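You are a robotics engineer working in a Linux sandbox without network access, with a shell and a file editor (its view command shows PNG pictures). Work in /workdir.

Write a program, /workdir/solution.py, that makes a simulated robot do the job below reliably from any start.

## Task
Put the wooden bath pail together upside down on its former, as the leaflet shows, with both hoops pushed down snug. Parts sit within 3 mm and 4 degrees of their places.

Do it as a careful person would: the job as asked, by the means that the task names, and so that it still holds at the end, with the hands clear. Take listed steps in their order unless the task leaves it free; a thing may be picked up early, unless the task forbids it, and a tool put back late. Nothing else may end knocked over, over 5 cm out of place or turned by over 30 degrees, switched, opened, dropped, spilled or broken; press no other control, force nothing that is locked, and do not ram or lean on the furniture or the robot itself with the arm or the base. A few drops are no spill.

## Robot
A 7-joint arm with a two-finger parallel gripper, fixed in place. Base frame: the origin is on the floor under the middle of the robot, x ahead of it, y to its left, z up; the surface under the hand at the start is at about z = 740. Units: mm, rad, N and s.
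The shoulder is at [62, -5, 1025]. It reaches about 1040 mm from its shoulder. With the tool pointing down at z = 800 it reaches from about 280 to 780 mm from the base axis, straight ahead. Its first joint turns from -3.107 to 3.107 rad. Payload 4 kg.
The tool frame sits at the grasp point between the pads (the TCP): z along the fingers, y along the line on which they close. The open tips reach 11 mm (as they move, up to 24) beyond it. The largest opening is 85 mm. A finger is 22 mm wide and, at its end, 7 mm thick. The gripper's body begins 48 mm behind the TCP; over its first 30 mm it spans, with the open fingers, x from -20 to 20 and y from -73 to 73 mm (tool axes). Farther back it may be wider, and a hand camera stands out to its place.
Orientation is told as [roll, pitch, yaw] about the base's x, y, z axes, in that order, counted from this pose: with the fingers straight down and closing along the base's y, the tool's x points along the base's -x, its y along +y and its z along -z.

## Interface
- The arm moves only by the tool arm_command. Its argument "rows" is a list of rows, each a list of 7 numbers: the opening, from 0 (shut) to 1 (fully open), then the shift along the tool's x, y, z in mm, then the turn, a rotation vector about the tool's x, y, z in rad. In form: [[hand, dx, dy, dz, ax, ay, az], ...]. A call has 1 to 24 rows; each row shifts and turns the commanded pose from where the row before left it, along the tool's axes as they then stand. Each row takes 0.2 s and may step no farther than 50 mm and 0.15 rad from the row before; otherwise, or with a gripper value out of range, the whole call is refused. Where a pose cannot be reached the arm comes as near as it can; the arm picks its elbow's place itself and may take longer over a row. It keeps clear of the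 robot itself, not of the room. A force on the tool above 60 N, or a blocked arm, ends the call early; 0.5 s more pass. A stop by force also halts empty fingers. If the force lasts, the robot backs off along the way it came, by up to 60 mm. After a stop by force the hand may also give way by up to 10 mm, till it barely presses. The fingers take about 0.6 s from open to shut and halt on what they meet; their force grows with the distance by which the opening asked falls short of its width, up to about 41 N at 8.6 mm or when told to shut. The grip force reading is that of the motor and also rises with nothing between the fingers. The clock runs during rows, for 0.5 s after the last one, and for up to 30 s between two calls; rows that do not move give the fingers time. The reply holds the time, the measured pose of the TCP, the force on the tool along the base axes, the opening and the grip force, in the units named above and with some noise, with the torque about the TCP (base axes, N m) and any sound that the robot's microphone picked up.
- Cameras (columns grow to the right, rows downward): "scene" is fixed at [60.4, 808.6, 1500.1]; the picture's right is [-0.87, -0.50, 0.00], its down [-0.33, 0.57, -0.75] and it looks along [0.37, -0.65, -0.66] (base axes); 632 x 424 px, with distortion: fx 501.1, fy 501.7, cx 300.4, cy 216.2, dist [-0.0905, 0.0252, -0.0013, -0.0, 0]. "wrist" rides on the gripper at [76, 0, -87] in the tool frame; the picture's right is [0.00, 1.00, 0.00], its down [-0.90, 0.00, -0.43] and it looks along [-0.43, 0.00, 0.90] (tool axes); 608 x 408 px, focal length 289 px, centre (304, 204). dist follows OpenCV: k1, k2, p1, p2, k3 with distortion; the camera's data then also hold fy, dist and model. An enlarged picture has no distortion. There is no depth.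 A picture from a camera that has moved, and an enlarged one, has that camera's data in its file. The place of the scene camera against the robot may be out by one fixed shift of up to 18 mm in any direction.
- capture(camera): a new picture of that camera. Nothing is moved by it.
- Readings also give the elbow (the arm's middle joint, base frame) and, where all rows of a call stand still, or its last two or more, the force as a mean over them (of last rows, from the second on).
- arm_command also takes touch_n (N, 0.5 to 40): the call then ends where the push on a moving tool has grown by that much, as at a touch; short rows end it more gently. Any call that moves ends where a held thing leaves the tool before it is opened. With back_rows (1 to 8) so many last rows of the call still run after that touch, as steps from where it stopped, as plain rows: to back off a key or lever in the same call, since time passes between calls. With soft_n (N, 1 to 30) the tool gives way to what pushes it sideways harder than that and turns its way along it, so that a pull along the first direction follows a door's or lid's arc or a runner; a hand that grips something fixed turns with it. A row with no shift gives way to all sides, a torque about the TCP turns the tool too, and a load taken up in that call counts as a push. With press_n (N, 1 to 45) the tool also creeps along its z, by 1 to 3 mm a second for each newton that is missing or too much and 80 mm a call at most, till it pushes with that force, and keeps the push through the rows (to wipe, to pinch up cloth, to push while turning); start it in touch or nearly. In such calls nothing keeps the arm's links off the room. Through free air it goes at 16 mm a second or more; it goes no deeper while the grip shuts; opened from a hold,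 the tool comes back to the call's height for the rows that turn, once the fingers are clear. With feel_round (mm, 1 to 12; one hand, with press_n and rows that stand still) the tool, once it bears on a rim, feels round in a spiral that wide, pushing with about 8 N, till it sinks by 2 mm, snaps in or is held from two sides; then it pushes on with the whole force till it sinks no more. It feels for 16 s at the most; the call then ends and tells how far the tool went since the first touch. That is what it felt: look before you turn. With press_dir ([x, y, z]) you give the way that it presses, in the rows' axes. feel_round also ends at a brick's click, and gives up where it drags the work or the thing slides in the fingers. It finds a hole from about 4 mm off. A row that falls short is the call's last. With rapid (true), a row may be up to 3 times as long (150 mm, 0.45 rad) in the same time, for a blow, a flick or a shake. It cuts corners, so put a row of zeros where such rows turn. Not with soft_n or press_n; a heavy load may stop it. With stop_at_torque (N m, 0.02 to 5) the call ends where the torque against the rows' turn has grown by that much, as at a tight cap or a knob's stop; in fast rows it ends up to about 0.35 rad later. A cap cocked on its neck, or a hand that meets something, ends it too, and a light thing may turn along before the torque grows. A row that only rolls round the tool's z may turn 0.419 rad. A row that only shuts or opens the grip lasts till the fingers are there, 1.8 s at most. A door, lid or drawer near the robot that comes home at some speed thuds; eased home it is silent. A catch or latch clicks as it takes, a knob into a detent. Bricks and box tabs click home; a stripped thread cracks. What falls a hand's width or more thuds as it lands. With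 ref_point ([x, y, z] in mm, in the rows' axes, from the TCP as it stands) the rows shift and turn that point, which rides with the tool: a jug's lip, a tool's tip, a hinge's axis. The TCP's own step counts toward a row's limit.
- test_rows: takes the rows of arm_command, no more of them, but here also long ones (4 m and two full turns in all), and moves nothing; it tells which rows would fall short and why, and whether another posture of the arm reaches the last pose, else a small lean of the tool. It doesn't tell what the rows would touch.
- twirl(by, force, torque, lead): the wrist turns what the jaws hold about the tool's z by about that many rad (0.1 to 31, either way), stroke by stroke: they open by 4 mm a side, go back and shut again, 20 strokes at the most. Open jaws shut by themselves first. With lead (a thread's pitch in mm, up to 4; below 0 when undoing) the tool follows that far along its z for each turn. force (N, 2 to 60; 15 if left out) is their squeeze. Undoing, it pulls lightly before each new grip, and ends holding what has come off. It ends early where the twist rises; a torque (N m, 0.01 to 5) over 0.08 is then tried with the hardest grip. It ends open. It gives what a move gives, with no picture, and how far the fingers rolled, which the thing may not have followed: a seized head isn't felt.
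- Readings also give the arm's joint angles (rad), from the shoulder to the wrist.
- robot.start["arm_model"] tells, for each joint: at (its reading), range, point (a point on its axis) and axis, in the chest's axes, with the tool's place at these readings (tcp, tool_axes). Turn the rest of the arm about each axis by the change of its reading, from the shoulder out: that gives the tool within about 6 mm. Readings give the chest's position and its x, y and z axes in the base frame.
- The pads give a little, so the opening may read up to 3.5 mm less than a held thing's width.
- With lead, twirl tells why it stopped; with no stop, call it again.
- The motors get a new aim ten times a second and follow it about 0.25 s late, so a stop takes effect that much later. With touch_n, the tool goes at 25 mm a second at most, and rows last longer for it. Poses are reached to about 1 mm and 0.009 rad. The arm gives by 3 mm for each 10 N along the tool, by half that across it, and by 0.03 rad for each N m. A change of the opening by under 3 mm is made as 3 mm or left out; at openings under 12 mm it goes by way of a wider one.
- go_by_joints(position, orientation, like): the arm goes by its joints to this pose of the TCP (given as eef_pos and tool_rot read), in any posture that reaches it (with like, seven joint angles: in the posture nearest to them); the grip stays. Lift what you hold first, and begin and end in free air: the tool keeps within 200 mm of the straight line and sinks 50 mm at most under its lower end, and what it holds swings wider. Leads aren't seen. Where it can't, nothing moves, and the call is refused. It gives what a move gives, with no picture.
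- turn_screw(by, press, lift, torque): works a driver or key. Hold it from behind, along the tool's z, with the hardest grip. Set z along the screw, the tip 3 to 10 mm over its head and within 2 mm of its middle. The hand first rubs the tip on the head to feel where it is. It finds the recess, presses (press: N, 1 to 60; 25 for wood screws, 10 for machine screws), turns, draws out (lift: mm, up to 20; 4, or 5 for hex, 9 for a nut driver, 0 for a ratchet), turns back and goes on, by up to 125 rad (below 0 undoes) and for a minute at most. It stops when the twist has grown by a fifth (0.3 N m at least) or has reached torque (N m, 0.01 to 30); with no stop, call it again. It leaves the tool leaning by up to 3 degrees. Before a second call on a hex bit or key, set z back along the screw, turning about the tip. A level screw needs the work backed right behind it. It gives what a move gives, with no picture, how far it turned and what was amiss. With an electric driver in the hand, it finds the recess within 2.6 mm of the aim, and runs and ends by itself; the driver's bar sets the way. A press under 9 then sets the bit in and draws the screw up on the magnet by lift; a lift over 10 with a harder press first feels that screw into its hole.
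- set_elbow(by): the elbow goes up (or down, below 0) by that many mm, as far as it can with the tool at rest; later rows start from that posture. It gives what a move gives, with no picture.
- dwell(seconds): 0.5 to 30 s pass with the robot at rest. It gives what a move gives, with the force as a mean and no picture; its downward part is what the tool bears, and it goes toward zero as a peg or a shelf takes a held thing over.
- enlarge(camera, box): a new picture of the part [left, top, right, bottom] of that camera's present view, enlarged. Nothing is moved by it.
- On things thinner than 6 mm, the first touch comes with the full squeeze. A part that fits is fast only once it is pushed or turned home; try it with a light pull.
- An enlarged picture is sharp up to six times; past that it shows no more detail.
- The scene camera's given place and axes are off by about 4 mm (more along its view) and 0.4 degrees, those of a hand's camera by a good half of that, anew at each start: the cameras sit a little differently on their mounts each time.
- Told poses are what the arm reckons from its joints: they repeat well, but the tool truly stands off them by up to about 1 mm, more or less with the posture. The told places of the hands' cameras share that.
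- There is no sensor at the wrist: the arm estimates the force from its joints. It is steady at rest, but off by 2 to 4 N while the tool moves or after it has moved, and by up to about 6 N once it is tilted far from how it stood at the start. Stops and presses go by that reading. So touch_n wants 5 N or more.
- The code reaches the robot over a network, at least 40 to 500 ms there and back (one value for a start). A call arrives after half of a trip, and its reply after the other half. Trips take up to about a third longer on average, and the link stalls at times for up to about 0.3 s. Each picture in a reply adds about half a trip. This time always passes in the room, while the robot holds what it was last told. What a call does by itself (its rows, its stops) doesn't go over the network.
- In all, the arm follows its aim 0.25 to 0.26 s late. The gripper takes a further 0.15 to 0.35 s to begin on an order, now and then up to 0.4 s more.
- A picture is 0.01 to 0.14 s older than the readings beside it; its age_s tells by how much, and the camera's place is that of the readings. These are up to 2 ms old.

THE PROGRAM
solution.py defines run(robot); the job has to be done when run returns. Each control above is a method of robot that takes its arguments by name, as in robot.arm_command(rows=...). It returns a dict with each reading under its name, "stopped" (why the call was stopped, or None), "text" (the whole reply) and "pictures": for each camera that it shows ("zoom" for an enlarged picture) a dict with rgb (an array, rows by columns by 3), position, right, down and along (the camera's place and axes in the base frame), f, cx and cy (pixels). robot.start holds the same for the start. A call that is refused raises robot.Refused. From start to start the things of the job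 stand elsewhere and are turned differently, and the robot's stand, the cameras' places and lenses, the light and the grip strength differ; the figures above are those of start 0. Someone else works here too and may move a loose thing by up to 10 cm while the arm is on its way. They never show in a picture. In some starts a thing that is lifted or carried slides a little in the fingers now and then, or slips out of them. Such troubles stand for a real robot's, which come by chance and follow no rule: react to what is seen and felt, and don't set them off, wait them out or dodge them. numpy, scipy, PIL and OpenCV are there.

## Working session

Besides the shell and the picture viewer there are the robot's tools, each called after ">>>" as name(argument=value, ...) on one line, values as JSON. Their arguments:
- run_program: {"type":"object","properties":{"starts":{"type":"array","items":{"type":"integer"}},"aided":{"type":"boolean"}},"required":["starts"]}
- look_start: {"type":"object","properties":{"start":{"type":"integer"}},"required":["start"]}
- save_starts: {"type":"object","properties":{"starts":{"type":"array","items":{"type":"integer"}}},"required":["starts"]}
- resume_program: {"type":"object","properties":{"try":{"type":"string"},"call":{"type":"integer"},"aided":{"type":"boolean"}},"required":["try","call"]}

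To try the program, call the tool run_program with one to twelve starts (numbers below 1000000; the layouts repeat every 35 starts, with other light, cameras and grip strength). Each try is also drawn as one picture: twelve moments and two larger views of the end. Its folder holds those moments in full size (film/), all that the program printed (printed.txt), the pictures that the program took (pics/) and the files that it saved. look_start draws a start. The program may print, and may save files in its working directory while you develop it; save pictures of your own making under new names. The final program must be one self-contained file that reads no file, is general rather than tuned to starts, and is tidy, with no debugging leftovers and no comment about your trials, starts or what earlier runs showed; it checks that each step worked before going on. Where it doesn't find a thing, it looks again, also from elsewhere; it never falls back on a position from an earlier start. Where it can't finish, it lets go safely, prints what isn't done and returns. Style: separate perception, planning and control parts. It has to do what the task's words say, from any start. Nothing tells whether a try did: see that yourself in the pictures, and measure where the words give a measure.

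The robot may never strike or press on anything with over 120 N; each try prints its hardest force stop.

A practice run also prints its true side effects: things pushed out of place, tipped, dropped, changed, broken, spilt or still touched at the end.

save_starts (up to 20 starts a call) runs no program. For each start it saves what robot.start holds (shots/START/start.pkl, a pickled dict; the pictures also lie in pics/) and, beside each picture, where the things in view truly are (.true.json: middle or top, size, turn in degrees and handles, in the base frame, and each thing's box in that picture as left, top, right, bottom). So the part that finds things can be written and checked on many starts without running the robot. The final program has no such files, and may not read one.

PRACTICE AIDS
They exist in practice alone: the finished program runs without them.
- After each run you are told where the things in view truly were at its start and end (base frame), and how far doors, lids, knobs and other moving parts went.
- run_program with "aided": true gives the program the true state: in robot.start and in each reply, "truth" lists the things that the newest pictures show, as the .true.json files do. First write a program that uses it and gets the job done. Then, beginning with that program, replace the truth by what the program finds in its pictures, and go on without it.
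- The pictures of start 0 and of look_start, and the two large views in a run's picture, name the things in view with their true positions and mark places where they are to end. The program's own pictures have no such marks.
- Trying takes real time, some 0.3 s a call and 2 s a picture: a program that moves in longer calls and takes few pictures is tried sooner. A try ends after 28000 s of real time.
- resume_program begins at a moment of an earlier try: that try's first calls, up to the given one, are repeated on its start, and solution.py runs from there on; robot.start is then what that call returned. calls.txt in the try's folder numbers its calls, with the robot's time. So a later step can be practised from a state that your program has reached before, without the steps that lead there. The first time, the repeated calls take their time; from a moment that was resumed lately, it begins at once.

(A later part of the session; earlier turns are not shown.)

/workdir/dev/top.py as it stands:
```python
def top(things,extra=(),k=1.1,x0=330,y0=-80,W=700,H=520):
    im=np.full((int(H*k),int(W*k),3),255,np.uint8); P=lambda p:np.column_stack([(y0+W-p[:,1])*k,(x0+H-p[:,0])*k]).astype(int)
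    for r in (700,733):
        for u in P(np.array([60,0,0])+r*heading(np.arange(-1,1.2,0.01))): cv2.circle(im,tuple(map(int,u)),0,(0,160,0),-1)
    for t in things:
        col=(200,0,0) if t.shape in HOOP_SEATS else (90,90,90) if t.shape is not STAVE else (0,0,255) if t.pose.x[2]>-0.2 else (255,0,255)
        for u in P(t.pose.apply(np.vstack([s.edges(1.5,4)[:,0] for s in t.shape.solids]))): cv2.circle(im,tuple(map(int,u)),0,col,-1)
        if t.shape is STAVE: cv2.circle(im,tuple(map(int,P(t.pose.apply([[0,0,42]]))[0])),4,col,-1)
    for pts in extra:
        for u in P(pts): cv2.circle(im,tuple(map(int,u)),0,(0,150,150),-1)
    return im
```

```bash
cd /workdir && cat src/h_job.py
```

```text
# =============================================================================================
# The job: keeping track of the things
# =============================================================================================

TABLE_MIDDLE, TABLE_HALF = np.array([580.0, 80.0]), np.array([280.0, 560.0])    # where things are sought


def need(plan, what):
    if plan is None:
        raise Setback(f"there is no way to {what}")
    return plan


class Watch:
    """Takes pictures, and keeps the world up to date with what they show."""

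    def __init__(self, hand, world):
        self.hand, self.world = hand, world
        self.overviews = 0
        self.searches = 0       # for staves, one after another
        self.unfound = 0        # how many staves the last search left missing
        self.fresh = []         # the staves that have just been seen from close by
        self.doubts = []        # places where staves may no longer be as believed
        self.surprised = False  # whether something was not where it was believed to be, since the boards were checked

    missing = property(lambda self: STAVES - len(self.world.all(STAVE)))

    def doubt(self, place):
        self.doubts = [other for other in self.doubts if np.hypot(*(other - place)[:2]) > 60] + [place]

    def overview(self):
        """Views of the whole table, from other places each time."""
        aside = 70 * heading(2.4 * self.overviews) * (self.overviews > 0)
        self.overviews += 1
        spots = sorted([(560, 320, 750), (560, -170, 750)], key=lambda spot: abs(spot[1] - self.hand.arm.pose.p[1]))
        return [view for spot in spots for view in self.hand.look(spot + aside, 330, 480, 2, deg(16))]

    def survey(self):
        """Finds the former, the boards, the bottom and the hoops anywhere on the table."""
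        world, views = self.world, self.overview()
        former = find_former(views, TABLE_MIDDLE, TABLE_HALF)
        if former.support > 0.2:
            close = self.hand.look(former.pose.apply(60 * Z), 112, 290, 5)
            former = fit(former, close + views, ON_TOP_ROUND, (9, *FAR, 0.7), calibrate=True)
        found = [former]
        for shape in (RACK, TRAY):
            found.append(find_board(shape, views, TABLE_MIDDLE, TABLE_HALF, found))
        for thing, sure in zip(found, (SURE_FORMER, SURE_BOARD, SURE_BOARD)):
            if thing.support < sure:
                self.hand.camera.error = Pose()
                raise Setback(f"the {thing.shape.name} is not found")
        world.things = found
        self.hand.camera.board_hue = hue_of(world.all(RACK, TRAY), views)
        self.seek_rounds(views)

    def seek_rounds(self, views):
        """Finds those of the bottom and the hoops that are not on the former, from views of the whole table."""
        world = self.world
        placed = [thing.shape for thing in world.things if world.radius(thing) < 60]
        shapes = [shape for shape in (BOTTOM, *HOOP_SEATS) if shape not in placed]
        for shape, thing in [(shape, self.seek_round(shape, views, TABLE_MIDDLE, TABLE_HALF)) for shape in shapes]:
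            if thing is None or thing.support < SURE_ROUND:
                self.locate(shape)

    def check_boards(self):
        """Notes it if the former or a board has been moved; what was on a board is then sought anew."""
        self.surprised = False
        world, views = self.world, self.overview()
        self.check_former(views)
        boards = world.all(RACK, TRAY)
        for board in boards:
            others = [thing for thing in world.all(FORMER, RACK, TRAY) if thing is not board]
            seen = world.put(find_board_again(board, views, others, far=True))
            if board.shape is TRAY and (pedestal := world.one(PEDESTAL)):
                pedestal.pose = pedestal.pose.shifted(seen.pose.p - board.pose.p)
        if any(world.one(board.shape).pose.gap(board.pose)[0] > 4 for board in boards):
            world.forget(*world.loose())
            self.seek_rounds(views)

    def check_former(self, views):
        """Notes where the former stands, and seeks it if the views do not show it where it was."""
        world, former = self.world, self.world.one(FORMER)
        whole = len(world.seated()) == STAVES
        guess = Thing(PAIL if whole else FORMER, former.pose)
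        others = world.but(former, *(world.all(STAVE) if whole else ()))
        seen = fit(guess, views, (1.5, 1.5, *ON_TOP_ROUND[2:]), FAR[2:], others)
        if seen.support < SURE_FORMER or seen.pose.gap(former.pose)[0] > 3:
            views = self.hand.look(former.pose.apply(40 * Z), 210, 380, 3)
            seen = best_of([fit(guess, views, ON_TOP_ROUND, FAR, others), find_former(views, former.pose.p[:2], 130)])
            if seen.support < SURE_FORMER:
                raise Setback("the former is not found")
        else:
            seen.pose = former.pose.towards(seen.pose, np.interp(seen.support, (0.38, 0.55), (0, 1)))
        shift = world.off_centre(seen)
        world.shift_former(shift)
        if np.linalg.norm(shift) > 3 and world.in_groove() and not world.hooped():
            self.doubt(seen.pose.p)
            raise Setback("the former has been moved with staves on it")

    def seek_round(self, shape, views, middle, half):
        """Notes the bottom or a hoop if the views show it."""
        world = self.world
        world.forget(world.one(shape))
        thing = find_round(shape, views, middle, half, world.things)
        return world.put(thing) if thing.support > 0.3 else None

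    def inspect(self, shape):
        """The bottom or a hoop, seen from close by where it was believed to be or near there; or None."""
        world = self.world
        for _ in range(2):
            thing = world.one(shape)
            if thing:
                views = self.hand.look(thing.pose.p + 10 * Z, 115, 290, 3)
                seen = fit_round(thing, views, world.but(thing))
                if seen.support > SURE_ROUND:
                    return world.put(seen)
                self.surprised = True
                self.seek_round(shape, views, thing.pose.p[:2], 110)
        world.forget(world.one(shape))
        return None

    def areas(self):
        """Yields views of the whole table, then of its parts from closer by, with their middle and half size."""
        yield self.overview(), TABLE_MIDDLE, TABLE_HALF
        for thing in self.world.all(FORMER, RACK, TRAY):
            yield self.hand.look(thing.pose.p, 230, 400, 3, deg(24)), thing.pose.p[:2], 200

    def locate(self, shape):
        """The bottom or a hoop, seen from close by; it is sought farther off if it is not where it was."""
        areas = self.areas()
        while not (thing := self.inspect(shape)):
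            self.seek_round(shape, *need(next(areas, None), f"find the {shape.name}"))
        return thing

    def gauge(self, *shapes):
        """Measures from the side how these hoops sit on the pail."""
        world = self.world
        views = self.hand.look(world.on_former(0, 0, 50).p, 100, 270, 3, deg(50), (0.85, 1))
        self.check_former(views)
        for shape in shapes:
            hoop = find_on_pail(shape, views, world.one(FORMER))
            if hoop.support < SURE_ROUND:
                self.locate(shape)
                raise Setback(f"the {shape.name} is not round the staves")
            world.put(hoop)
        return views

    def review(self, middle, radius, count=3, guesses=()):
        """Checks the staves about a place against new views, and looks for those that are missing."""
        world = self.world
        views = self.hand.look((*middle[:2], 775), radius + 50, 230 + radius, count, deg(24))

        def near(thing, more=0):
            return np.linalg.norm((thing.pose.p - middle)[:2]) < radius + more

        rack = world.one(RACK)
        if near(rack, 160):
            world.put(find_board_again(rack, views, world.but(rack)))
        for stave in filter(near, world.all(STAVE)):
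            world.forget(stave)
            seen = find_again(stave, views, world.things)
            if seen:
                world.put(seen)
            else:
                self.surprised = True
        if self.missing and near(world.one(FORMER), STAVE_RADIUS):
            guesses = [*guesses, *filter(near, guess_on_former(views, world))]
        if self.missing:
            world.things += find_staves(views, middle[:2], radius, self.missing, world.obstacles(), guesses)
        world.align()
        self.fresh = list(filter(near, world.all(STAVE))) if radius < 100 else []

    def search_staves(self):
        """Looks for missing staves: on the rack, then all over the table, then at its parts from closer by."""
        world, rack = self.world, self.world.one(RACK)
        self.searches += 1
        if self.missing > 2:
            racked = [Thing(STAVE, rack.pose @ place) for place in RACK_PLACES]
            self.review(rack.pose.apply((-20, -50, 0)), 200, 4, racked)
        if self.missing:
            views, others = self.overview(), world.obstacles()
            for guess in find_staves(views, TABLE_MIDDLE, TABLE_HALF, self.missing, others, (), LIKELY_STAVE):
                if self.missing:
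                    self.review(guess.pose.p, 65, 3, [guess])
        spots = [TABLE_MIDDLE + TABLE_HALF * [x, y] for x in (-0.5, 0.3) for y in (-0.4, 0, 0.4, 0.8)]
        spots.sort(key=lambda spot: np.linalg.norm(spot - rack.pose.p[:2]))
        for spot in [world.one(FORMER).pose.p[:2], *spots]:
            if self.missing:
                self.review(np.r_[spot, TABLE_Z], 150, 4)
        self.unfound = self.missing

    def confirm(self, thing):
        """From the hand's place over the thing: by how much it lies off where it was believed to be."""
        view = self.hand.picture(thing.pose.apply(thing.shape.skin))
        slack = (2, 2, 0.3, 0.02, 0.02, 0.04) if thing.shape is STAVE else (1, 1, 0.2, 0.003, 0.003, 1e-5)
        seen = fit(thing, [view], slack, FAR[2:], self.world.but(thing))
        distance, turn = seen.pose.gap(thing.pose)
        if seen.support < 0.35 or distance > 3.5 or turn > deg(5):
            raise Setback(f"the {thing.shape.name} is not where it was")
        return seen.pose @ thing.pose.inv()

    def check_load(self, over_former):
        """Sees how the held thing sits in the fingers, and where the former is if the hand is over that."""
        hand, held = self.hand, self.hand.held
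        view = hand.picture(held.pose.apply(held.shape.skin))
        seen = find_in_hand(held, view, self.world.things)
        if seen.support < SURE_HELD[held.shape]:
            raise Setback(f"the {held.shape.name} is not seen in the fingers")
        hand.load.thing = seen.at(view.tool.inv() @ seen.pose)
        if over_former:
            view = hand.picture(self.world.one(FORMER).pose.apply(FORMER.skin))
            view.load = [seen]
            self.check_former([view])

    def check_seat(self, stave):
        """From the hand's place over a stave that was just put in the groove, and from a step to the side:
        whether it stands at its place."""
        world, hand = self.world, self.hand
        views = [hand.picture(stave.pose.apply(STAVE.skin))]
        aside = hand.arm.aim.shifted(75 * stave.pose.x)
        if not hand.planner.reachable([Way([aside, aside])]):
            aside = hand.arm.aim.shifted(-60 * stave.pose.x)
        hand.move((FAST, aside), (FAST, aside))
        views.append(hand.picture(stave.pose.apply(STAVE.skin)))
        others = world.but(stave)
        stave = world.put(judged(fit(stave, views, (3, 3, 3, 0.06, 0.06, 0.06), FAR[2:], others), views, others), stave)
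        return stave.support > 0.6 and stave in world.seated().values()


# =============================================================================================
# The job: its steps and their order
# =============================================================================================

MOST_STEPS, MOST_SETBACKS, MOST_SEARCHES = 160, 30, 3


class Job:
    """Does the next step that is still open, as long as there is one."""

    def __init__(self, robot):
        self.world = World()
        self.hand = Hand(robot, self.world)
        self.arm, self.planner, self.watch = self.hand.arm, self.hand.planner, Watch(self.hand, self.world)
        self.ring_seen = False      # whether all the staves have been looked over on the former
        self.pushes = dict.fromkeys(HOOP_SEATS, 0)

    def pick(self, thing, grip):
        self.arm.opening = grip.opening
        self.hand.travel(grip.way)
        self.hand.take(thing, grip, self.watch.confirm(thing))

    def carry(self, plan, early=3.5):
        """Brings the load along the way that plan gives for its pose in the tool, after a look at it from
        the way's first pose."""
        hand, load = self.hand, self.hand.load
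        purpose = f"set the {load.thing.shape.name} down"
        for _ in range(3):
            hand.travel(need(plan(load.thing.pose), purpose))
            self.watch.check_load(self.world.radius(hand.held) < BESIDE_FORMER)
            way = need(plan(load.thing.pose), purpose)
            if way.poses[0].gap(self.arm.aim)[0] < 25:
                break
        hand.travel(way)
        hand.descend(way, early)
        return way

    def take_round(self, shape):
        world, thing = self.world, self.watch.locate(shape)
        if self.watch.surprised or (self.on_top(thing) if shape is BOTTOM else world.round_staves(thing)):
            return
        if shape is BOTTOM and not world.one(PEDESTAL):
            world.put(Thing(PEDESTAL, Pose(thing.pose.p)))
        grips = bottom_grips(world, thing) if shape is BOTTOM else hoop_grips(thing)
        grip = next(self.planner.free_grips(grips, world.obstacles(thing)), None)
        self.pick(thing, need(grip, f"take the {shape.name}"))

    # The bottom

    def on_top(self, bottom):
        return abs(self.world.height(bottom) - FORMER_TOP) < 4 and self.world.radius(bottom) < 70

    def lay_bottom(self):
        world, hand = self.world, self.hand
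        way = self.carry(lambda held: self.planner.first_free(
            bottom_ways(world, held), hand_points(22), world.obstacles(), 0.3))
        world.put(hand.held)
        hand.release(22, self.arm.aim.shifted(-35 * way.goal.z))
        self.watch.locate(BOTTOM)

    def centre_bottom(self):
        world, hand = self.world, self.hand
        bottom = world.one(BOTTOM)
        way = need(self.planner.first_free(centring_ways(world, bottom), hand_points(40), world.obstacles(bottom), 1.0),
                   "centre the bottom")
        self.arm.opening = 40
        hand.travel(way)
        self.watch.confirm(bottom)
        hand.descend(way)
        back = way.goal.towards(way.poses[1], 0.6)
        hand.move((SLOW, back), (STEADY, hand.raised(back)))
        world.put(bottom.at(bottom.pose.shifted(-world.off_centre(bottom))))
        self.watch.locate(BOTTOM)

    # The staves

    def move_stave(self):
        """Picks up the handiest stave, or drags one that cannot be gripped where it lies."""
        choice = self.planner.next_stave()
        if choice is None:
            self.world.forget(*self.world.loose())
        stave, plan = need(choice, "take a stave")
        if stave.pose.z[2] < 0.995 and stave not in self.watch.fresh:
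            self.watch.review(stave.pose.p, 65)
            return
        self.watch.fresh, self.watch.searches, self.ring_seen = [], 0, False
        if isinstance(plan, Grip):
            self.pick(stave, plan)
        else:
            self.drag(stave, plan)

    def drag(self, stave, way):
        arm, hand = self.arm, self.hand
        _, near, touch, end = way.poses
        self.planner.drags.append((stave.pose.p, end.p - touch.p))
        arm.opening = 12
        hand.travel(way)
        self.watch.confirm(stave)
        hand.move((STEADY, near))
        hand.ease_to(touch.shifted(-1.5 * Z))
        arm.move((SLOW, arm.aim.shifted(end.p - touch.p)), press_n=8, press_dir=(-Z @ touch.R).tolist())
        arm.aim = arm.pose
        hand.move((STEADY, hand.raised(arm.aim)))
        self.world.put(stave.at(stave.pose.shifted(end.p - touch.p)), stave)
        self.watch.review(end.p, 85)

    def set_stave_down(self):
        world, hand, load = self.world, self.hand, self.hand.load
        way = self.carry(lambda held: self.planner.setting_down(held, load.grip.opening, not self.watch.doubts), 8)
        placed = hand.held
        if world.radius(placed) > 90:
            if placed.pose.z[2] < 0.9:
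                self.planner.mishaps.append(load.grip.way.goal)
            world.put(placed)
            hand.release(load.grip.opening, way.goal.shifted(-45 * way.goal.z))
            self.watch.review(placed.pose.p, 50)
            return
        if self.arm.pose.p[2] > way.goal.p[2] + 2.2:
            self.watch.check_load(False)
            placed = hand.held
            if world.height(placed) > 52:
                raise Setback("the stave has not gone down into the groove")
        placed = world.put(placed.at(placed.pose.shifted(Z * (50 - world.height(placed)))))
        hand.release(15, way.goal.shifted(-24 * way.goal.z))
        self.arm.opening = 45
        hand.move((STEADY, way.goal.shifted(75 * Z)), (STEADY, way.goal.shifted(75 * Z)))
        if not self.watch.check_seat(placed):
            self.planner.mishaps.append(way.goal)
            self.watch.review(placed.pose.p, 65)

    def search_staves(self):
        self.watch.search_staves()
        if self.watch.missing and not self.world.loose():
            raise Setback("a stave is not found")

    def look_ring_over(self):
        self.watch.review(self.world.one(FORMER).pose.p, 100, 4)
        self.ring_seen = True

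    # The hoops

    def lay_hoop(self):
        world, hand, shape = self.world, self.hand, self.hand.load.thing.shape
        self.carry(lambda held: self.planner.first_free(
            hoop_ways(world, held), hand_points(14), world.obstacles(*world.all(STAVE)), 0.3))
        world.put(Thing(shape, world.on_former(0, 0, HOOP_SEATS[shape])))
        hand.release(14, self.arm.aim.shifted(20 * Z))
        self.pushes[shape] = 0

    def push_hoop(self, shape):
        """Pushes the hoop down at three places, the highest first; harder each time that it is needed."""
        world, hand = self.world, self.hand
        if not self.pushes[shape]:
            self.watch.gauge(shape)
        hoop = world.one(shape)
        self.pushes[shape] += 1
        top = min(world.height(hoop), HOOP_SEATS[shape]) + shape.bounds[1][2] - self.pushes[shape]
        others = world.obstacles(hoop, *world.all(STAVE))
        self.arm.opening = 0
        for angle in bearing(hoop.pose.z) + deg([180, 60, 300]):
            way = need(self.planner.first_free(pushing_ways(world, hoop, angle, top), hand_points(0), others, 0.3),
                       f"push the {shape.name} down")
            hand.travel(way)
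            hand.descend(Way(way.poses[:-1]))
            hand.ease_to(way.goal, min(8 + 6 * self.pushes[shape], 30))
            hand.move((2 * SLOW, way.poses[1]), (STEADY, way.poses[0]))
        self.watch.gauge(*(shape for shape, pushes in self.pushes.items() if pushes))
        if not self.snug(shape):
            raise Setback(f"the {shape.name} is not down yet")

    def snug(self, shape):
        hoop = self.world.one(shape)
        return (self.pushes[shape] and self.world.height(hoop) < HOOP_SEATS[shape] + 1.5
                and angle_between(hoop.pose.z, Z) < deg(2))

    # Deciding

    def next_step(self):
        """What is still to do, and the action that goes towards it if there is one; None once the pail is done."""
        world, watch, load = self.world, self.watch, self.hand.load
        if not world.things:
            return "finding the parts", watch.survey
        if load and load.setbacks > 2:
            return f"the {load.thing.shape.name}", self.put_back
        if load:
            shape = load.thing.shape
            return f"the {shape.name}", {BOTTOM: self.lay_bottom, STAVE: self.set_stave_down}.get(shape, self.lay_hoop)
        if watch.surprised:
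            return "finding the parts", watch.check_boards
        if watch.doubts:
            return "the staves", lambda: watch.review(watch.doubts.pop(), 130)
        watch.unfound = min(watch.unfound, watch.missing)
        if watch.missing > watch.unfound or watch.missing and not world.loose():
            return "the staves", self.search_staves if watch.searches < MOST_SEARCHES else None
        bottom = world.one(BOTTOM)
        if bottom is None or not self.on_top(bottom):
            return "the bottom", lambda: self.take_round(BOTTOM)
        if world.radius(bottom) > 1.2 and not world.seated():
            return "the bottom", self.centre_bottom
        if world.loose():
            return "the staves", self.move_stave
        if not self.ring_seen:
            return "the staves", self.look_ring_over
        for shape in HOOP_SEATS:
            hoop = world.one(shape)
            if hoop is None or not world.round_staves(hoop):
                return f"the {shape.name}", lambda: self.take_round(shape)
            if not self.snug(shape):
                return f"the {shape.name}", lambda: self.push_hoop(shape)
        return None

    def put_back(self):
        self.watch.doubt(self.hand.load.origin.p)
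        self.hand.put_back()

    def recover(self):
        """Backs off to free air after a setback, and notes that things may have moved about there."""
        arm, hand = self.arm, self.hand
        self.planner.mishaps.append(hand.goal)
        if hand.load:
            hand.load.setbacks += 1
        if self.world.things and not self.ring_seen and (not hand.load or hand.load.thing.shape is STAVE):
            self.watch.doubt(arm.aim.p)
        self.watch.surprised = bool(self.world.things)
        self.ring_seen = self.ring_seen and (self.world.hooped() or bool(hand.load))
        back = arm.aim if hand.load else arm.aim.shifted(-20 * arm.aim.z)
        arm.move((2 * SLOW, back), (STEADY, hand.raised(back)))
        arm.untwist()

    def run(self):
        setbacks = 0
        self.arm.untwist()
        for _ in range(MOST_STEPS):
            step = self.next_step()
            if step is None or step[1] is None or setbacks == MOST_SETBACKS:
                break
            try:
                step[1]()
            except Setback as setback:
                print(f"Setback with {step[0]}: {setback}")
                setbacks += 1
                self.recover()
        if self.hand.load:
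            with suppress(Setback):
                self.hand.put_back()
        self.arm.move((STEADY, self.hand.raised(self.arm.aim).shifted(40 * Z)))
        print("The pail is together." if step is None else f"Not done: {step[0]} and what comes after.")


def run(robot):
    Job(robot).run()
```

```bash
cd /workdir && cat dev/tr.sh; dev/tr.sh 041_start1036 895 960 220; python3 dev/rv.py 041_start1036 "[130,131]" 2 750
```

```text
#!/bin/bash
# tr.sh run t0 t1 [width] : compact trace
awk -v a=$2 -v b=$3 '$1>=a && $1<=b' /workdir/runs/$1/trace.txt | grep -v "set_elbow\|  former d" | sed -E 's/ +/ /g; s/\[ /[/g; s/ \]/]/g; s/\. / /g; s/\.\]/]/g; s/ cpu[0-9]+//; s/stave\[/[/' | cut -c1-${4:-125}
897 put thin hoop[624.7 -40.8 776.3] t0.5 s0.76
897 == take_round call 443 pic 126
897 == locate call 443 pic 126
912 put broad hoop[704.3 -306 746.7] t0.2 s0.68
916 confirm broad hoop[704.2 -306.1 746.7] t0.2 s0.68 d [-0.1 -0.1 -0]
916 take open22 w3.5 cost0.1 z [-8 4 -100] at [-71.9 41.5 26.9]
920 ease None [-0.5 -0.2 -0.4] F [-0.2 -0.2 0.3]
924 holding 4.0 4.0
924 == lay_hoop call 455 pic 130
929 inhand broad hoop[624.7 -41.3 901.9] t10.2 s0.64 d [-0 0.1 1] [1.3 10.3 0]
946 inhand broad hoop[581.4 96.7 905.5] t3.2 s0.64 d [-0.6 0.2 -2.5] [0.7 -3.4 -0.1]
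953 ease None [-0.4 0.1 -0.2] F [-1.6 -0.4 -1.2]
953 put broad hoop[581.3 96.3 821.5] t0.0 s0.00
956 == push_hoop call 472 pic 137
956 == gauge call 472 pic 137
```

View /workdir/v/a.png

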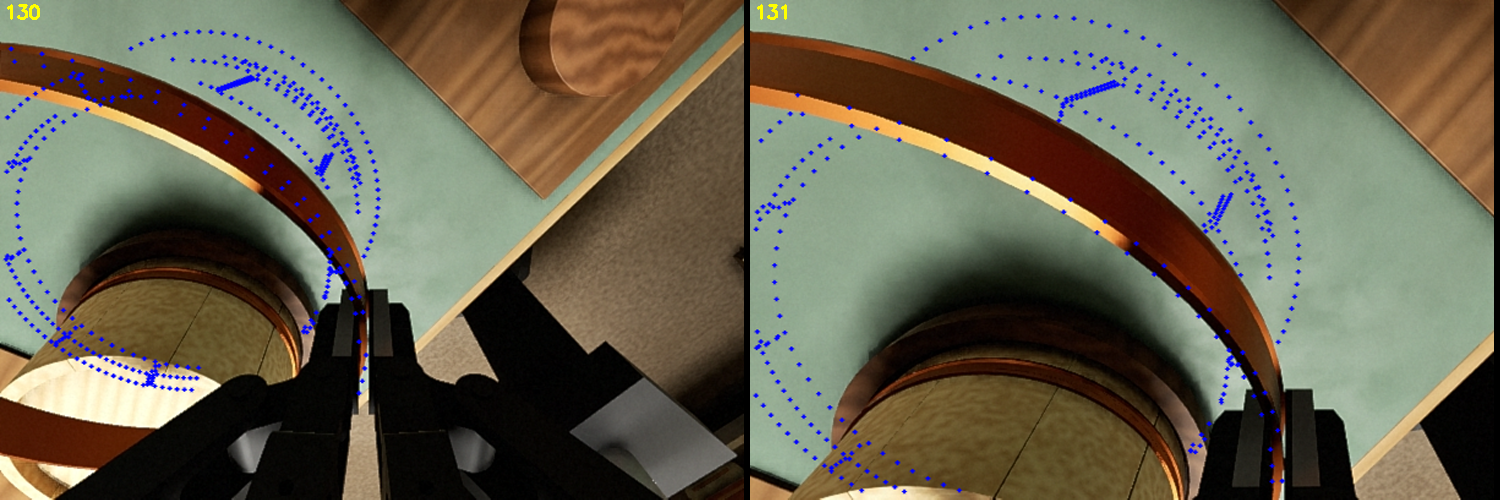

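```bash
cd /workdir && ls runs/041_start1036 runs/041_start1036/film; sed -n 450,462p runs/041_start1036/calls.txt | cut -c1-400; cat dev/trace.py
```

```text
runs/041_start1036:
calls.txt
film
film.png
pics
printed.txt
solution.py
trace.txt
views.pkl

runs/041_start1036/film:
00_0s.png
01_40s.png
02_81s.png
03_122s.png
04_177s.png
05_248s.png
06_307s.png
07_436s.png
08_603s.png
09_788s.png
10_875s.png
11_1020s.png
450 916.1 s arm_command
451 916.4 s enlarge
452 918.2 s arm_command
453 920.3 s arm_command
454 922.4 s arm_command
455 924.4 s arm_command
456 928.7 s arm_command
457 929.0 s capture
458 929.7 s enlarge
459 933.4 s arm_command
460 933.7 s enlarge
461 937.7 s arm_command
462 938.1 s enlarge


# ---- development trace
import pickle as _pk, time as _tm, traceback as _tb
_LOG=open('trace.txt','w'); _J=[None]; _TR=[[]]; _VIEWS=[]
np.set_printoptions(suppress=True,precision=1,linewidth=200)
def _log(*a):
    j=_J[0]; print(f"{j.arm.reading['t']:.0f}" if j else '',*a,file=_LOG,flush=True)
def _d(t):
    if t is None: return 'None'
    s=f"{t.shape.name}{t.pose.p} t{np.degrees(angle_between(t.pose.z,Z)):.1f} s{t.support:.2f}"
    if t.shape is STAVE and _J[0].world.one(FORMER) and _J[0].world.radius(t)<95: s+=f' r{_J[0].world.radius(t):.1f}'
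    if t.shape is STAVE: s+=f" y{np.degrees(bearing(t.pose.x)):.0f}"+(' up' if t.pose.x[2]>0.3 else ' hollow' if t.pose.x[2]<-0.3 else '')
    key={'stave':'pail stave','thin hoop':'thin','broad hoop':'broad','bottom':'bottom','former':'former'}.get(t.shape.name)
    c=t.pose.apply([0,0,{'thin hoop':6,'broad hoop':10,'bottom':5,'former':31}.get(t.shape.name,0)])
    T=[x for x in _TR[0] if key and key in x['name']]
    if T:
        x=min(T,key=lambda x:np.linalg.norm(c-x['centre'])); s+=f" |e{c-x['centre']} t{x['tilt']} y{x['yaw']:.0f}"
    return s
class _Robot:
    def __init__(s,r): s._r=r; s.start=r.start; s.Refused=r.Refused; s.n=0
    def __getattr__(s,k):
        f=getattr(s._r,k)
        def g(**kw):
            r=f(**kw); s.n+=1
            if r.get('truth') and r.get('pictures'): _TR[0]=r['truth']
            if r.get('stopped'): _log('  STOP',s.n,k,r['stopped'][:70],r['eef_pos'],r['contact_force'],r['grip_width'])
            if k in('set_elbow','go_by_joints'): _log('  ',k,_J[0].arm.joints.round(2).tolist(),'->',r['joint angles'])
            return r
        return g
def _wrap(cls,name,after=None,before=None):
    f=getattr(cls,name) if cls else globals()[name]
    def g(*a,**k):
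        if before: before(*a,**k)
        r=f(*a,**k)
        if after: after(r,*a,**k)
        return r
    if cls: setattr(cls,name,g)
    else: globals()[name]=g
for _c,_ns in ((Job,'lay_bottom take_round set_stave_down drag centre_bottom move_stave search_staves lay_hoop push_hoop recover look_ring_over put_back'),(Watch,'survey review locate gauge overview check_boards')):
    for _n in _ns.split(): _wrap(_c,_n,before=lambda j,*a,_n=_n,**k:_log('==',_n,'call',j.hand.robot.n,'pic',len(_VIEWS),f'cpu{_tm.process_time():.0f}'))
_wrap(Watch,'survey',after=lambda r,j:[_log('  board',_d(t)) for t in j.world.things[:3]])
_wrap(Watch,'check_former',before=lambda j,v:_log('  former',(lambda f,s:f'd{(s.pose.p-f.pose.p)[:2]} s{s.support:.2f}')(j.world.one(FORMER),fit(j.world.one(FORMER),v,(1.5,1.5,*ON_TOP_ROUND[2:]),FAR[2:],j.world.but(j.world.one(FORMER))))))
_wrap(Hand,'ease_to',after=lambda r,h,g,*a:_log('  ease',r,h.arm.pose.p-g.p,'F',h.arm.force))
_wrap(World,'put',after=lambda r,*a,**k:_log('  put',_d(r)))
_wrap(None,'find_staves',after=lambda r,*a,**k:[_log('  found',_d(t)) for t in r])
_wrap(None,'find_in_hand',after=lambda r,h,v,o:_log('  inhand',_d(r),'d',v.tool.R.T@(r.pose.p-h.pose.p),np.degrees(v.tool.R.T@rotvec(r.pose.R@h.pose.R.T))))
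_wrap(Watch,'confirm',after=lambda r,j,t:_log('  confirm',_d(t.at(r@t.pose)),'d',(r@t.pose).p-t.pose.p))
_wrap(Hand,'take',before=lambda h,t,g,*a:_log('  take',f'open{g.opening} w{g.width:.1f} cost{g.way.cost:.1f} z',(100*g.way.goal.z).round(),'at',g.held.inv().p),after=lambda r,h,*a:_log('  holding',h.load.width,h.arm.width))
_wrap(Setback,'__init__',before=lambda s,m:_log('  SETBACK',m))
_print=print
def print(*a,**k):
    if 'file' in k or not str(a[0]).startswith('Setback'): _print(*a,**k)
_wrap(Hand,'picture',after=lambda v,h,p:_VIEWS.append(dict(rgb=cv2.imencode('.png',v.colour.astype(np.uint8))[1],told=(v.told.p,v.told.R),f=v.focal,c=v.centre,w=h.arm.width,truth=_TR[0],
    cam=(h.camera.told.p,h.camera.told.R,h.camera.error.p,h.camera.error.R),load=h.load and (h.load.thing.shape.name,h.load.thing.pose.p,h.load.thing.pose.R),
    world=[(t.shape.name,t.pose.p,t.pose.R) for t in h.world.things],q=h.arm.joints)))
def run(robot):
    j=Job(_Robot(robot)); _J[0]=j
    try: j.run()
    except Exception: _log(_tb.format_exc()); print(_tb.format_exc()[-600:])
    _pk.dump(_VIEWS,open('views.pkl','wb')); print('t',round(j.arm.reading['t']),'calls',j.hand.robot.n,'pics',len(_VIEWS),'cpu',round(_tm.process_time()))
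```

```bash
cd /workdir && cat dev/rv.py; cat dev/t16.py; sed -n 1,200p src/b_kit.py | grep -n "class \|def \|^[A-Z_]* =" | head -80
```

```text
exec(open('/workdir/dev/ds.py').read()); exec(open('/workdir/dev/top.py').read())
SH={x.name:x for x in (FORMER,RACK,TRAY,THIN_HOOP,BROAD_HOOP,BOTTOM,STAVE,PEDESTAL)}
st=pickle.load(open('/workdir/shots/0/start.pkl','rb')); kin=Kinematics(st)
import os
HUES=pickle.load(open('/workdir/dev/hues.pkl','rb')) if os.path.exists('/workdir/dev/hues.pkl') else {}
class RV:
    def __init__(s,run):
        s.dir=sorted(glob.glob(f'/workdir/runs/*{run}'))[-1]; s.d=pickle.load(open(s.dir+'/views.pkl','rb'))
    def cam(s,k):
        c=Camera.__new__(Camera); e=s.d[k]['cam']; c.told=Pose(*e[:2]); c.error=Pose(*e[2:]); c.focal=289.4; c.centre=np.array([304,204]); c.size=np.array([608,408]); c.board_hue=HUES.get(getattr(s,'dir','').split('start')[-1],23.3); return c
    def view(s,k,cam=None):
        e=s.d[k]; P=Pose(*e['told'])
        return View(dict(rgb=cv2.imdecode(e['rgb'],1),f=e['f'],cx=e['c'][0]+.5,cy=e['c'][1]+.5,position=P.p,down=P.y,along=P.z),cam or s.cam(k),e['w'])
    def views(s,*ks):
        c=s.cam(ks[-1]); return [s.view(k,c) for k in ks]
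    def world(s,k):
        w=World(); w.things=[Thing(SH[n],Pose(p,R)) for n,p,R in s.d[k]['world']]; return w
    def load(s,k):
        l=s.d[k]['load']; return l and Thing(SH[l[0]],Pose(*l[1:]))
    def show(s,ks,cols=3,w=500,over=True):
        ims=[]
        for k in ks:
            v=s.view(k); T=[t for t in s.world(k).things if t.shape not in (RACK,TRAY,PEDESTAL)]; l=s.load(k)
            ims.append(draw(v,(T+([l.at(v.tool@l.pose)] if l else [])) if over else [],1,s.world(k).all(RACK),crop=False))
        sheet(ims,'/workdir/v/a.png',cols,w,w*2//3,list(ks))
if __name__=='__main__' and len(sys.argv)>2 and sys.argv[0].endswith('rv.py'):
    RV(sys.argv[1]).show(eval(sys.argv[2]),*map(int,sys.argv[3:]))
exec(open('/workdir/dev/ds.py').read())
st=pickle.load(open('/workdir/shots/0/start.pkl','rb')); kin=Kinematics(st); q=np.array(st['joint angles'])
SH={x.name:x for x in (FORMER,RACK,TRAY,THIN_HOOP,BROAD_HOOP,BOTTOM,STAVE)}
WHY=None
_solve=kin.solve
def solve(poses,q=None,rounds=8):
    global WHY
    r=_solve(poses,q,rounds)
    if len(poses)==61:
        bad=np.flatnonzero(~r[1]); WHY=(bad[[0,-1]].tolist(),r[0][bad[len(bad)//2]].round(2).tolist()) if len(bad) else 'clear'
    return r
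kin.solve=solve
W=pickle.load(open('/workdir/dev/worlds.pkl','rb')); ims=[]
def px(p): return (int((F[1]+520-p[1])*0.6),int((F[0]+260-p[0])*0.6))
def carry(w,P,g,shape,way):
    global q
    body=np.vstack([hand_points(round(g.width)),g.held.apply(shape.skin)]); t=time.time()
    L=None if shape is BOTTOM else P.lifting(g.way.goal,g.held,body)
    start=L.poses[0] if L else g.way.goal.shifted(14*Z)
    q=kin.solve([start],[g.way.joints])[0][0]
    sw=P.carrying(start,way,body,Thing(shape,g.held)); t=time.time()-t; f=w.front()
    s=f"{'-' if not L else round(L.goal.p[2]-g.way.goal.p[2])}:"
    if not sw: q=way.joints; return s+'HIGH'+str(WHY).replace(' ','')
    c=np.array([p.apply(g.held.p) for p in sw]); low=max(p.apply(g.held.apply(shape.skin))[:,2].min() for p in sw)
    dur=0.2*sum(max(np.array(a.gap(b))/[36,0.14]) for a,b in zip(sw,sw[1:]))
    pts=[g.way.goal.apply(g.held.p),*c,*[p.apply(g.held.p) for p in way.poses]]
    cv2.polylines(ims[-1],[np.array([px(p) for p in pts])],False,(0,0,255) if low>820 else (255,0,0),1,cv2.LINE_AA)
    q=way.joints
    return s+f"{c[:,0].min()-f:.0f}^{low-740:.0f},{dur:.0f}s"+(f"(cpu{t:.1f})" if t>2 else '')
for s in eval(sys.argv[1]):
    if s not in W: continue
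    w=World(); w.things=[Thing(SH[n],Pose(p,R)) for n,p,R in W[s]]; P=Planner(kin,w,lambda:q); F=w.one(FORMER).pose.p
    ims.append(np.full((280,600,3),255,np.uint8))
    for th in w.things:
        for p in th.pose.apply(th.shape.edges[:,0]): cv2.circle(ims[-1],px(p),0,(150,150,150))
    q=np.array(st['joint angles']); t=time.time(); b=w.one(BOTTOM); w.put(Thing(PEDESTAL,Pose(b.pose.p)))
    g=next(P.free_grips(bottom_grips(w,b),w.obstacles(b)),None); w.forget(b); q=g.way.joints
    o=[s,f'F{F[0]:.0f}/{F[0]-w.front():.0f}','B'+carry(w,P,g,BOTTOM,P.first_free(bottom_ways(w,g.held),hand_points(22),w.obstacles(),0.3))]
    w.put(Thing(BOTTOM,w.on_former(0,0,80)))
    for k in range(24):
        if not w.loose(): break
        r=P.next_stave()
        if not r: o.append(f'STUCK{len(w.loose())}'); break
        x,g=r
        if isinstance(g,Way): d=g.goal.p-g.poses[2].p; w.put(x.at(x.pose.shifted(d)),x); o.append(f'drag{d[:2].round()}'); continue
        q=g.way.joints; w.forget(x); way=P.setting_down(g.held,g.opening,True); y=Thing(STAVE,way.goal@g.held); a=w.radius(y)<90
        o.append(("" if a else "E")+carry(w,P,g,STAVE,way))
        y=w.put(y.at(y.pose.shifted(-Z*(w.height(y)-50 if a else 0.8))))
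    for sh in HOOP_SEATS:
        h=w.one(sh); h.pose=Pose([*h.pose.p[:2],746]); g=next(P.free_grips(hoop_grips(h),w.obstacles(h))); w.forget(h); q=g.way.joints
        o.append('H'+carry(w,P,g,sh,P.first_free(hoop_ways(w,g.held),hand_points(14),w.obstacles(*w.all(STAVE)),0.3)))
    print(*o,flush=True)
ims+=[ims[0]*0]*(-len(ims)%3); cv2.imwrite('/workdir/v/a.png',np.vstack([np.hstack(ims[i:i+3]) for i in range(0,len(ims),3)]))
7:TABLE_Z = 740.0
8:BOARD = 6.0                     # thickness of the boards that the parts lie on
9:SLOPE = np.tan(deg(5))          # of the former, the staves and the hoops
10:STAVES = 10
11:PITCH = 2 * np.pi / STAVES
15:FORMER = Shape("former", [Round((0, FORMER_TOP), (80.35, 73.35)),
18:BOTTOM_RADIUS = 73.2
19:BOTTOM = Shape("bottom", [Round((0, 10), (BOTTOM_RADIUS, 72.3))], step=6)
21:PEDESTAL = Shape("pedestal", [Round((-PEDESTAL_HEIGHT, 0), (PEDESTAL_RADIUS, PEDESTAL_RADIUS))])
24:STAVE_RADIUS = 79.3
25:STAVE_WALL = Round((-50, 50), (89.9, 81.15), (80.9, 72.15), deg(17.8), -STAVE_RADIUS)
26:STAVE = Shape("stave", [STAVE_WALL], step=4.6)
27:HELD_STAVE = Shape("stave", [STAVE_WALL], least=20)         # in the fingers, its short edges tell the most
28:PAIL = Shape("former", [*FORMER.solids[1:], Round((0, 100), STAVE_WALL.outer, STAVE_WALL.inner)], step=7, foot=2)
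32:THIN_HOOP = Shape("thin hoop", [Round((0, 12), (91.0, 88.7), (87.35, 86.3))], step=6, foot=5)
33:BROAD_HOOP = Shape("broad hoop", [Round((0, 20), (87.0, 84.0), (83.35, 81.6))], step=6, foot=5)
34:HOOP_SEATS = {THIN_HOOP: 19.5, BROAD_HOOP: 63.5}
35:PAIL_RADIUS = 88.9              # at the foot of the staves, when a hoop has drawn them together
39:RACK = Shape("rack", [Box((-160, 160), (-165, 165), (-BOARD, 0))]
43:RACK_PLACES = [Pose((x, y - 8.8, 50), rot(-np.pi / 2 * Z)) for y in TALL_RAILS for x in 63.0 * np.arange(-2, 3)]
44:TRAY = Shape("hoop board", [Box((-135, 135), (-165, 165), (-BOARD, 0))], step=14, foot=-1)
47:ROOM_BEHIND = 225.0
48:BACKGROUND = Shape("background", [Box((22 * k, 475), (-330, 330), (4, 25 + 50 * k)) for k in range(6)], step=50)
49:COLUMN = Thing(Shape("robot", [Round((TABLE_Z, 1200), (110, 110))], step=50), Pose((60, 0, 0)))
51:TOOL_DOWN = np.diag([-1.0, 1.0, -1.0])
52:MAX_OPENING = 85.0
53:PAD_HALF_WIDTH = 11.0
56:def tip_reach(width):
62:def fingers(opening):
74:def hand_points(opening):
```

```bash
cd /workdir && cat src/e_kin.py; grep -n "class World" -A110 src/b_kit.py
```

```text
# =============================================================================================
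# Planning: the arm
# =============================================================================================

class Kinematics:
    """The arm's chain from the robot's own model; all methods take many postures at once."""

    def __init__(self, start):
        model = start["arm_model"]
        chest = Pose(start["chest position"], np.array(start["chest axes"]).T)
        self.at = np.array(model["at"])
        self.low, self.high = np.array(model["range"]).T
        self.points = chest.apply(model["point"])
        self.axes = unit(np.array(model["axis"]) @ chest.R.T)
        self.tool = chest @ Pose(model["tcp"], rot(rotvec(np.array(model["tool_axes"]).T)))
        self.cross = np.array([np.cross(np.eye(3), a) for a in self.axes])
        tip, turn, points, _ = self.forward(np.zeros((1, 7)))
        self.upright = turn[0]
        self.shoulder = np.array([*points[0, 0, :2], points[0, 1, 2]])
        self.upper_arm, self.forearm = np.diff(points[0, [1, 3, 5], 2])
        self.hand = tip[0, 2] - points[0, 5, 2]

    def forward(self, q):
        """Tool positions and axes, and each joint's point and axis."""
        turn = np.tile(np.eye(3), (len(q), 1, 1))
        shift = np.zeros((len(q), 3))
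        points, axes = np.empty((2, len(q), 7, 3))
        for j in range(7):
            points[:, j] = turn @ self.points[j] + shift
            axes[:, j] = turn @ self.axes[j]
            a = (q[:, j] - self.at[j])[:, None, None]
            K = self.cross[j]
            turn = turn @ (np.eye(3) + np.sin(a) * K + (1 - np.cos(a)) * (K @ K))
            shift = points[:, j] - turn @ self.points[j]
        return turn @ self.tool.p + shift, turn @ self.tool.R, points, axes

    def beyond(self, places):
        """How far the places on the table lie beyond the reach of an upright tool."""
        return np.linalg.norm((places - self.shoulder)[..., :2], axis=-1) - 0.96 * (self.upper_arm + self.forearm)

    def drawn_in(self, tool):
        """The pose, shifted level towards the robot as far as the arm's length asks."""
        wrist = tool.p - self.hand * tool.z - self.shoulder
        most = np.sqrt(max((0.99 * (self.upper_arm + self.forearm)) ** 2 - wrist[2] ** 2, 0))
        return tool.shifted(unit(wrist * [1, 1, 0]) * min(most - np.hypot(*wrist[:2]), 0))

    def raised(self, tool, body, floor):
        """The pose, raised till the body is above the floor."""
        lift = floor - tool.apply(body)[:, 2].min()
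        return self.drawn_in(tool.shifted(Z * lift)) if lift > 0 else tool

    def seeds(self, p, R):
        """Elbow-up postures close to the poses, with the wrist's first joint near its middle."""
        wrist = p - self.hand * R[:, :, 2] - self.shoulder
        a, b = self.upper_arm, self.forearm
        reach = np.clip(np.linalg.norm(wrist, axis=1), abs(a - b) + 1, a + b - 1)
        q = np.zeros((len(p), 7))
        q[:, 0] = bearing(wrist)
        q[:, 3] = np.arccos((reach ** 2 - a ** 2 - b ** 2) / (2 * a * b))
        q[:, 1] = (np.arctan2(np.hypot(wrist[:, 0], wrist[:, 1]), wrist[:, 2])
                   - np.arctan2(b * np.sin(q[:, 3]), a + b * np.cos(q[:, 3])))
        arm = Rotation.from_euler("ZY", np.column_stack([q[:, 0], q[:, 1] + q[:, 3]])).as_matrix()
        M = arm.transpose(0, 2, 1) @ R @ self.upright.T
        sign = np.where(M[:, 0, 2] < -1.5 * np.abs(M[:, 1, 2]), -1.0, 1.0)
        q[:, 4] = -np.arctan2(sign * M[:, 1, 2], sign * M[:, 0, 2])
        q[:, 5] = sign * np.arccos(np.clip(M[:, 2, 2], -1, 1))
        q[:, 6] = -np.arctan2(sign * M[:, 2, 1], -sign * M[:, 2, 0])
        return q

    def solve(self, poses, q=None, rounds=8):
        """Postures near q that reach the poses, and whether they do so with room to spare."""
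        p, R = np.array([pose.p for pose in poses]), np.array([pose.R for pose in poses])
        room = np.array([0.2, 0.15, 0.2, 0.16, 0.2, 0.06, 0.15])
        ease = np.array([1, 1, 0.4, 1, 1, 1, 1])[:, None]
        q = np.clip(self.seeds(p, R) if q is None else q, self.low + room, self.high - room)
        for _ in range(rounds):
            tip, turn, points, axes = self.forward(q)
            error = np.hstack([(p - tip) / 300, rotvec(R @ turn.transpose(0, 2, 1))])
            J = np.concatenate([np.cross(axes, tip[:, None] - points) / 300, axes], 2)
            normal = J.transpose(0, 2, 1) @ (ease * J) + 3e-4 * np.eye(6)
            step = (ease * J @ np.linalg.solve(normal, error[:, :, None]))[:, :, 0]
            step /= np.maximum(1, np.abs(step).max(1, keepdims=True) / 0.4)
            q = np.clip(q + step, self.low + room, self.high - room)
        return q, np.linalg.norm(error, axis=1) < 0.003

    def follow(self, paths):
        """Postures along each of many equally long lists of poses, and which lists can be followed."""
        good = np.ones(len(paths), bool)
        track = []
        for poses in zip(*paths):
            q, reached = self.solve(poses, track[-1] if track else None)
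            good &= reached
            track.append(q)
        return np.stack(track, 1), good

    def sweep(self, start, end, joints, end_joints, share):
        """Poses at these shares of the way from start to end, as the joints turn evenly."""
        p, R, _, _ = self.forward(joints + share[:, None] * (end_joints - joints))
        first, last = (Pose(p[k], R[k]).inv() @ pose for k, pose in ((0, start), (-1, end)))
        return [Pose(*model) @ first.towards(last, s) for *model, s in zip(p, R, share)]

    def swing(self, start, end, joints, end_joints, body, floor):
        """A sweep that is raised to keep the body above the floor."""
        share = np.linspace(0, 1, 41)
        poses = self.sweep(start, end, joints, end_joints, share)
        lowest = np.array([pose.apply(body)[:, 2].min() for pose in poses])
        level = np.minimum(floor, np.minimum(lowest[0] + 1000 * share, lowest[-1] + 1000 * (1 - share)))
        return [self.raised(pose, body, height) for pose, height in zip(poses, level - 1e-6)]


def turning_time(joints, others):
    """About how long the arm takes from one posture to the others."""
    return (np.abs(others - joints) * [2.6, 2.6, 1.5, 2.2, 1.4, 1.8, 1.4]).max(-1)
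```

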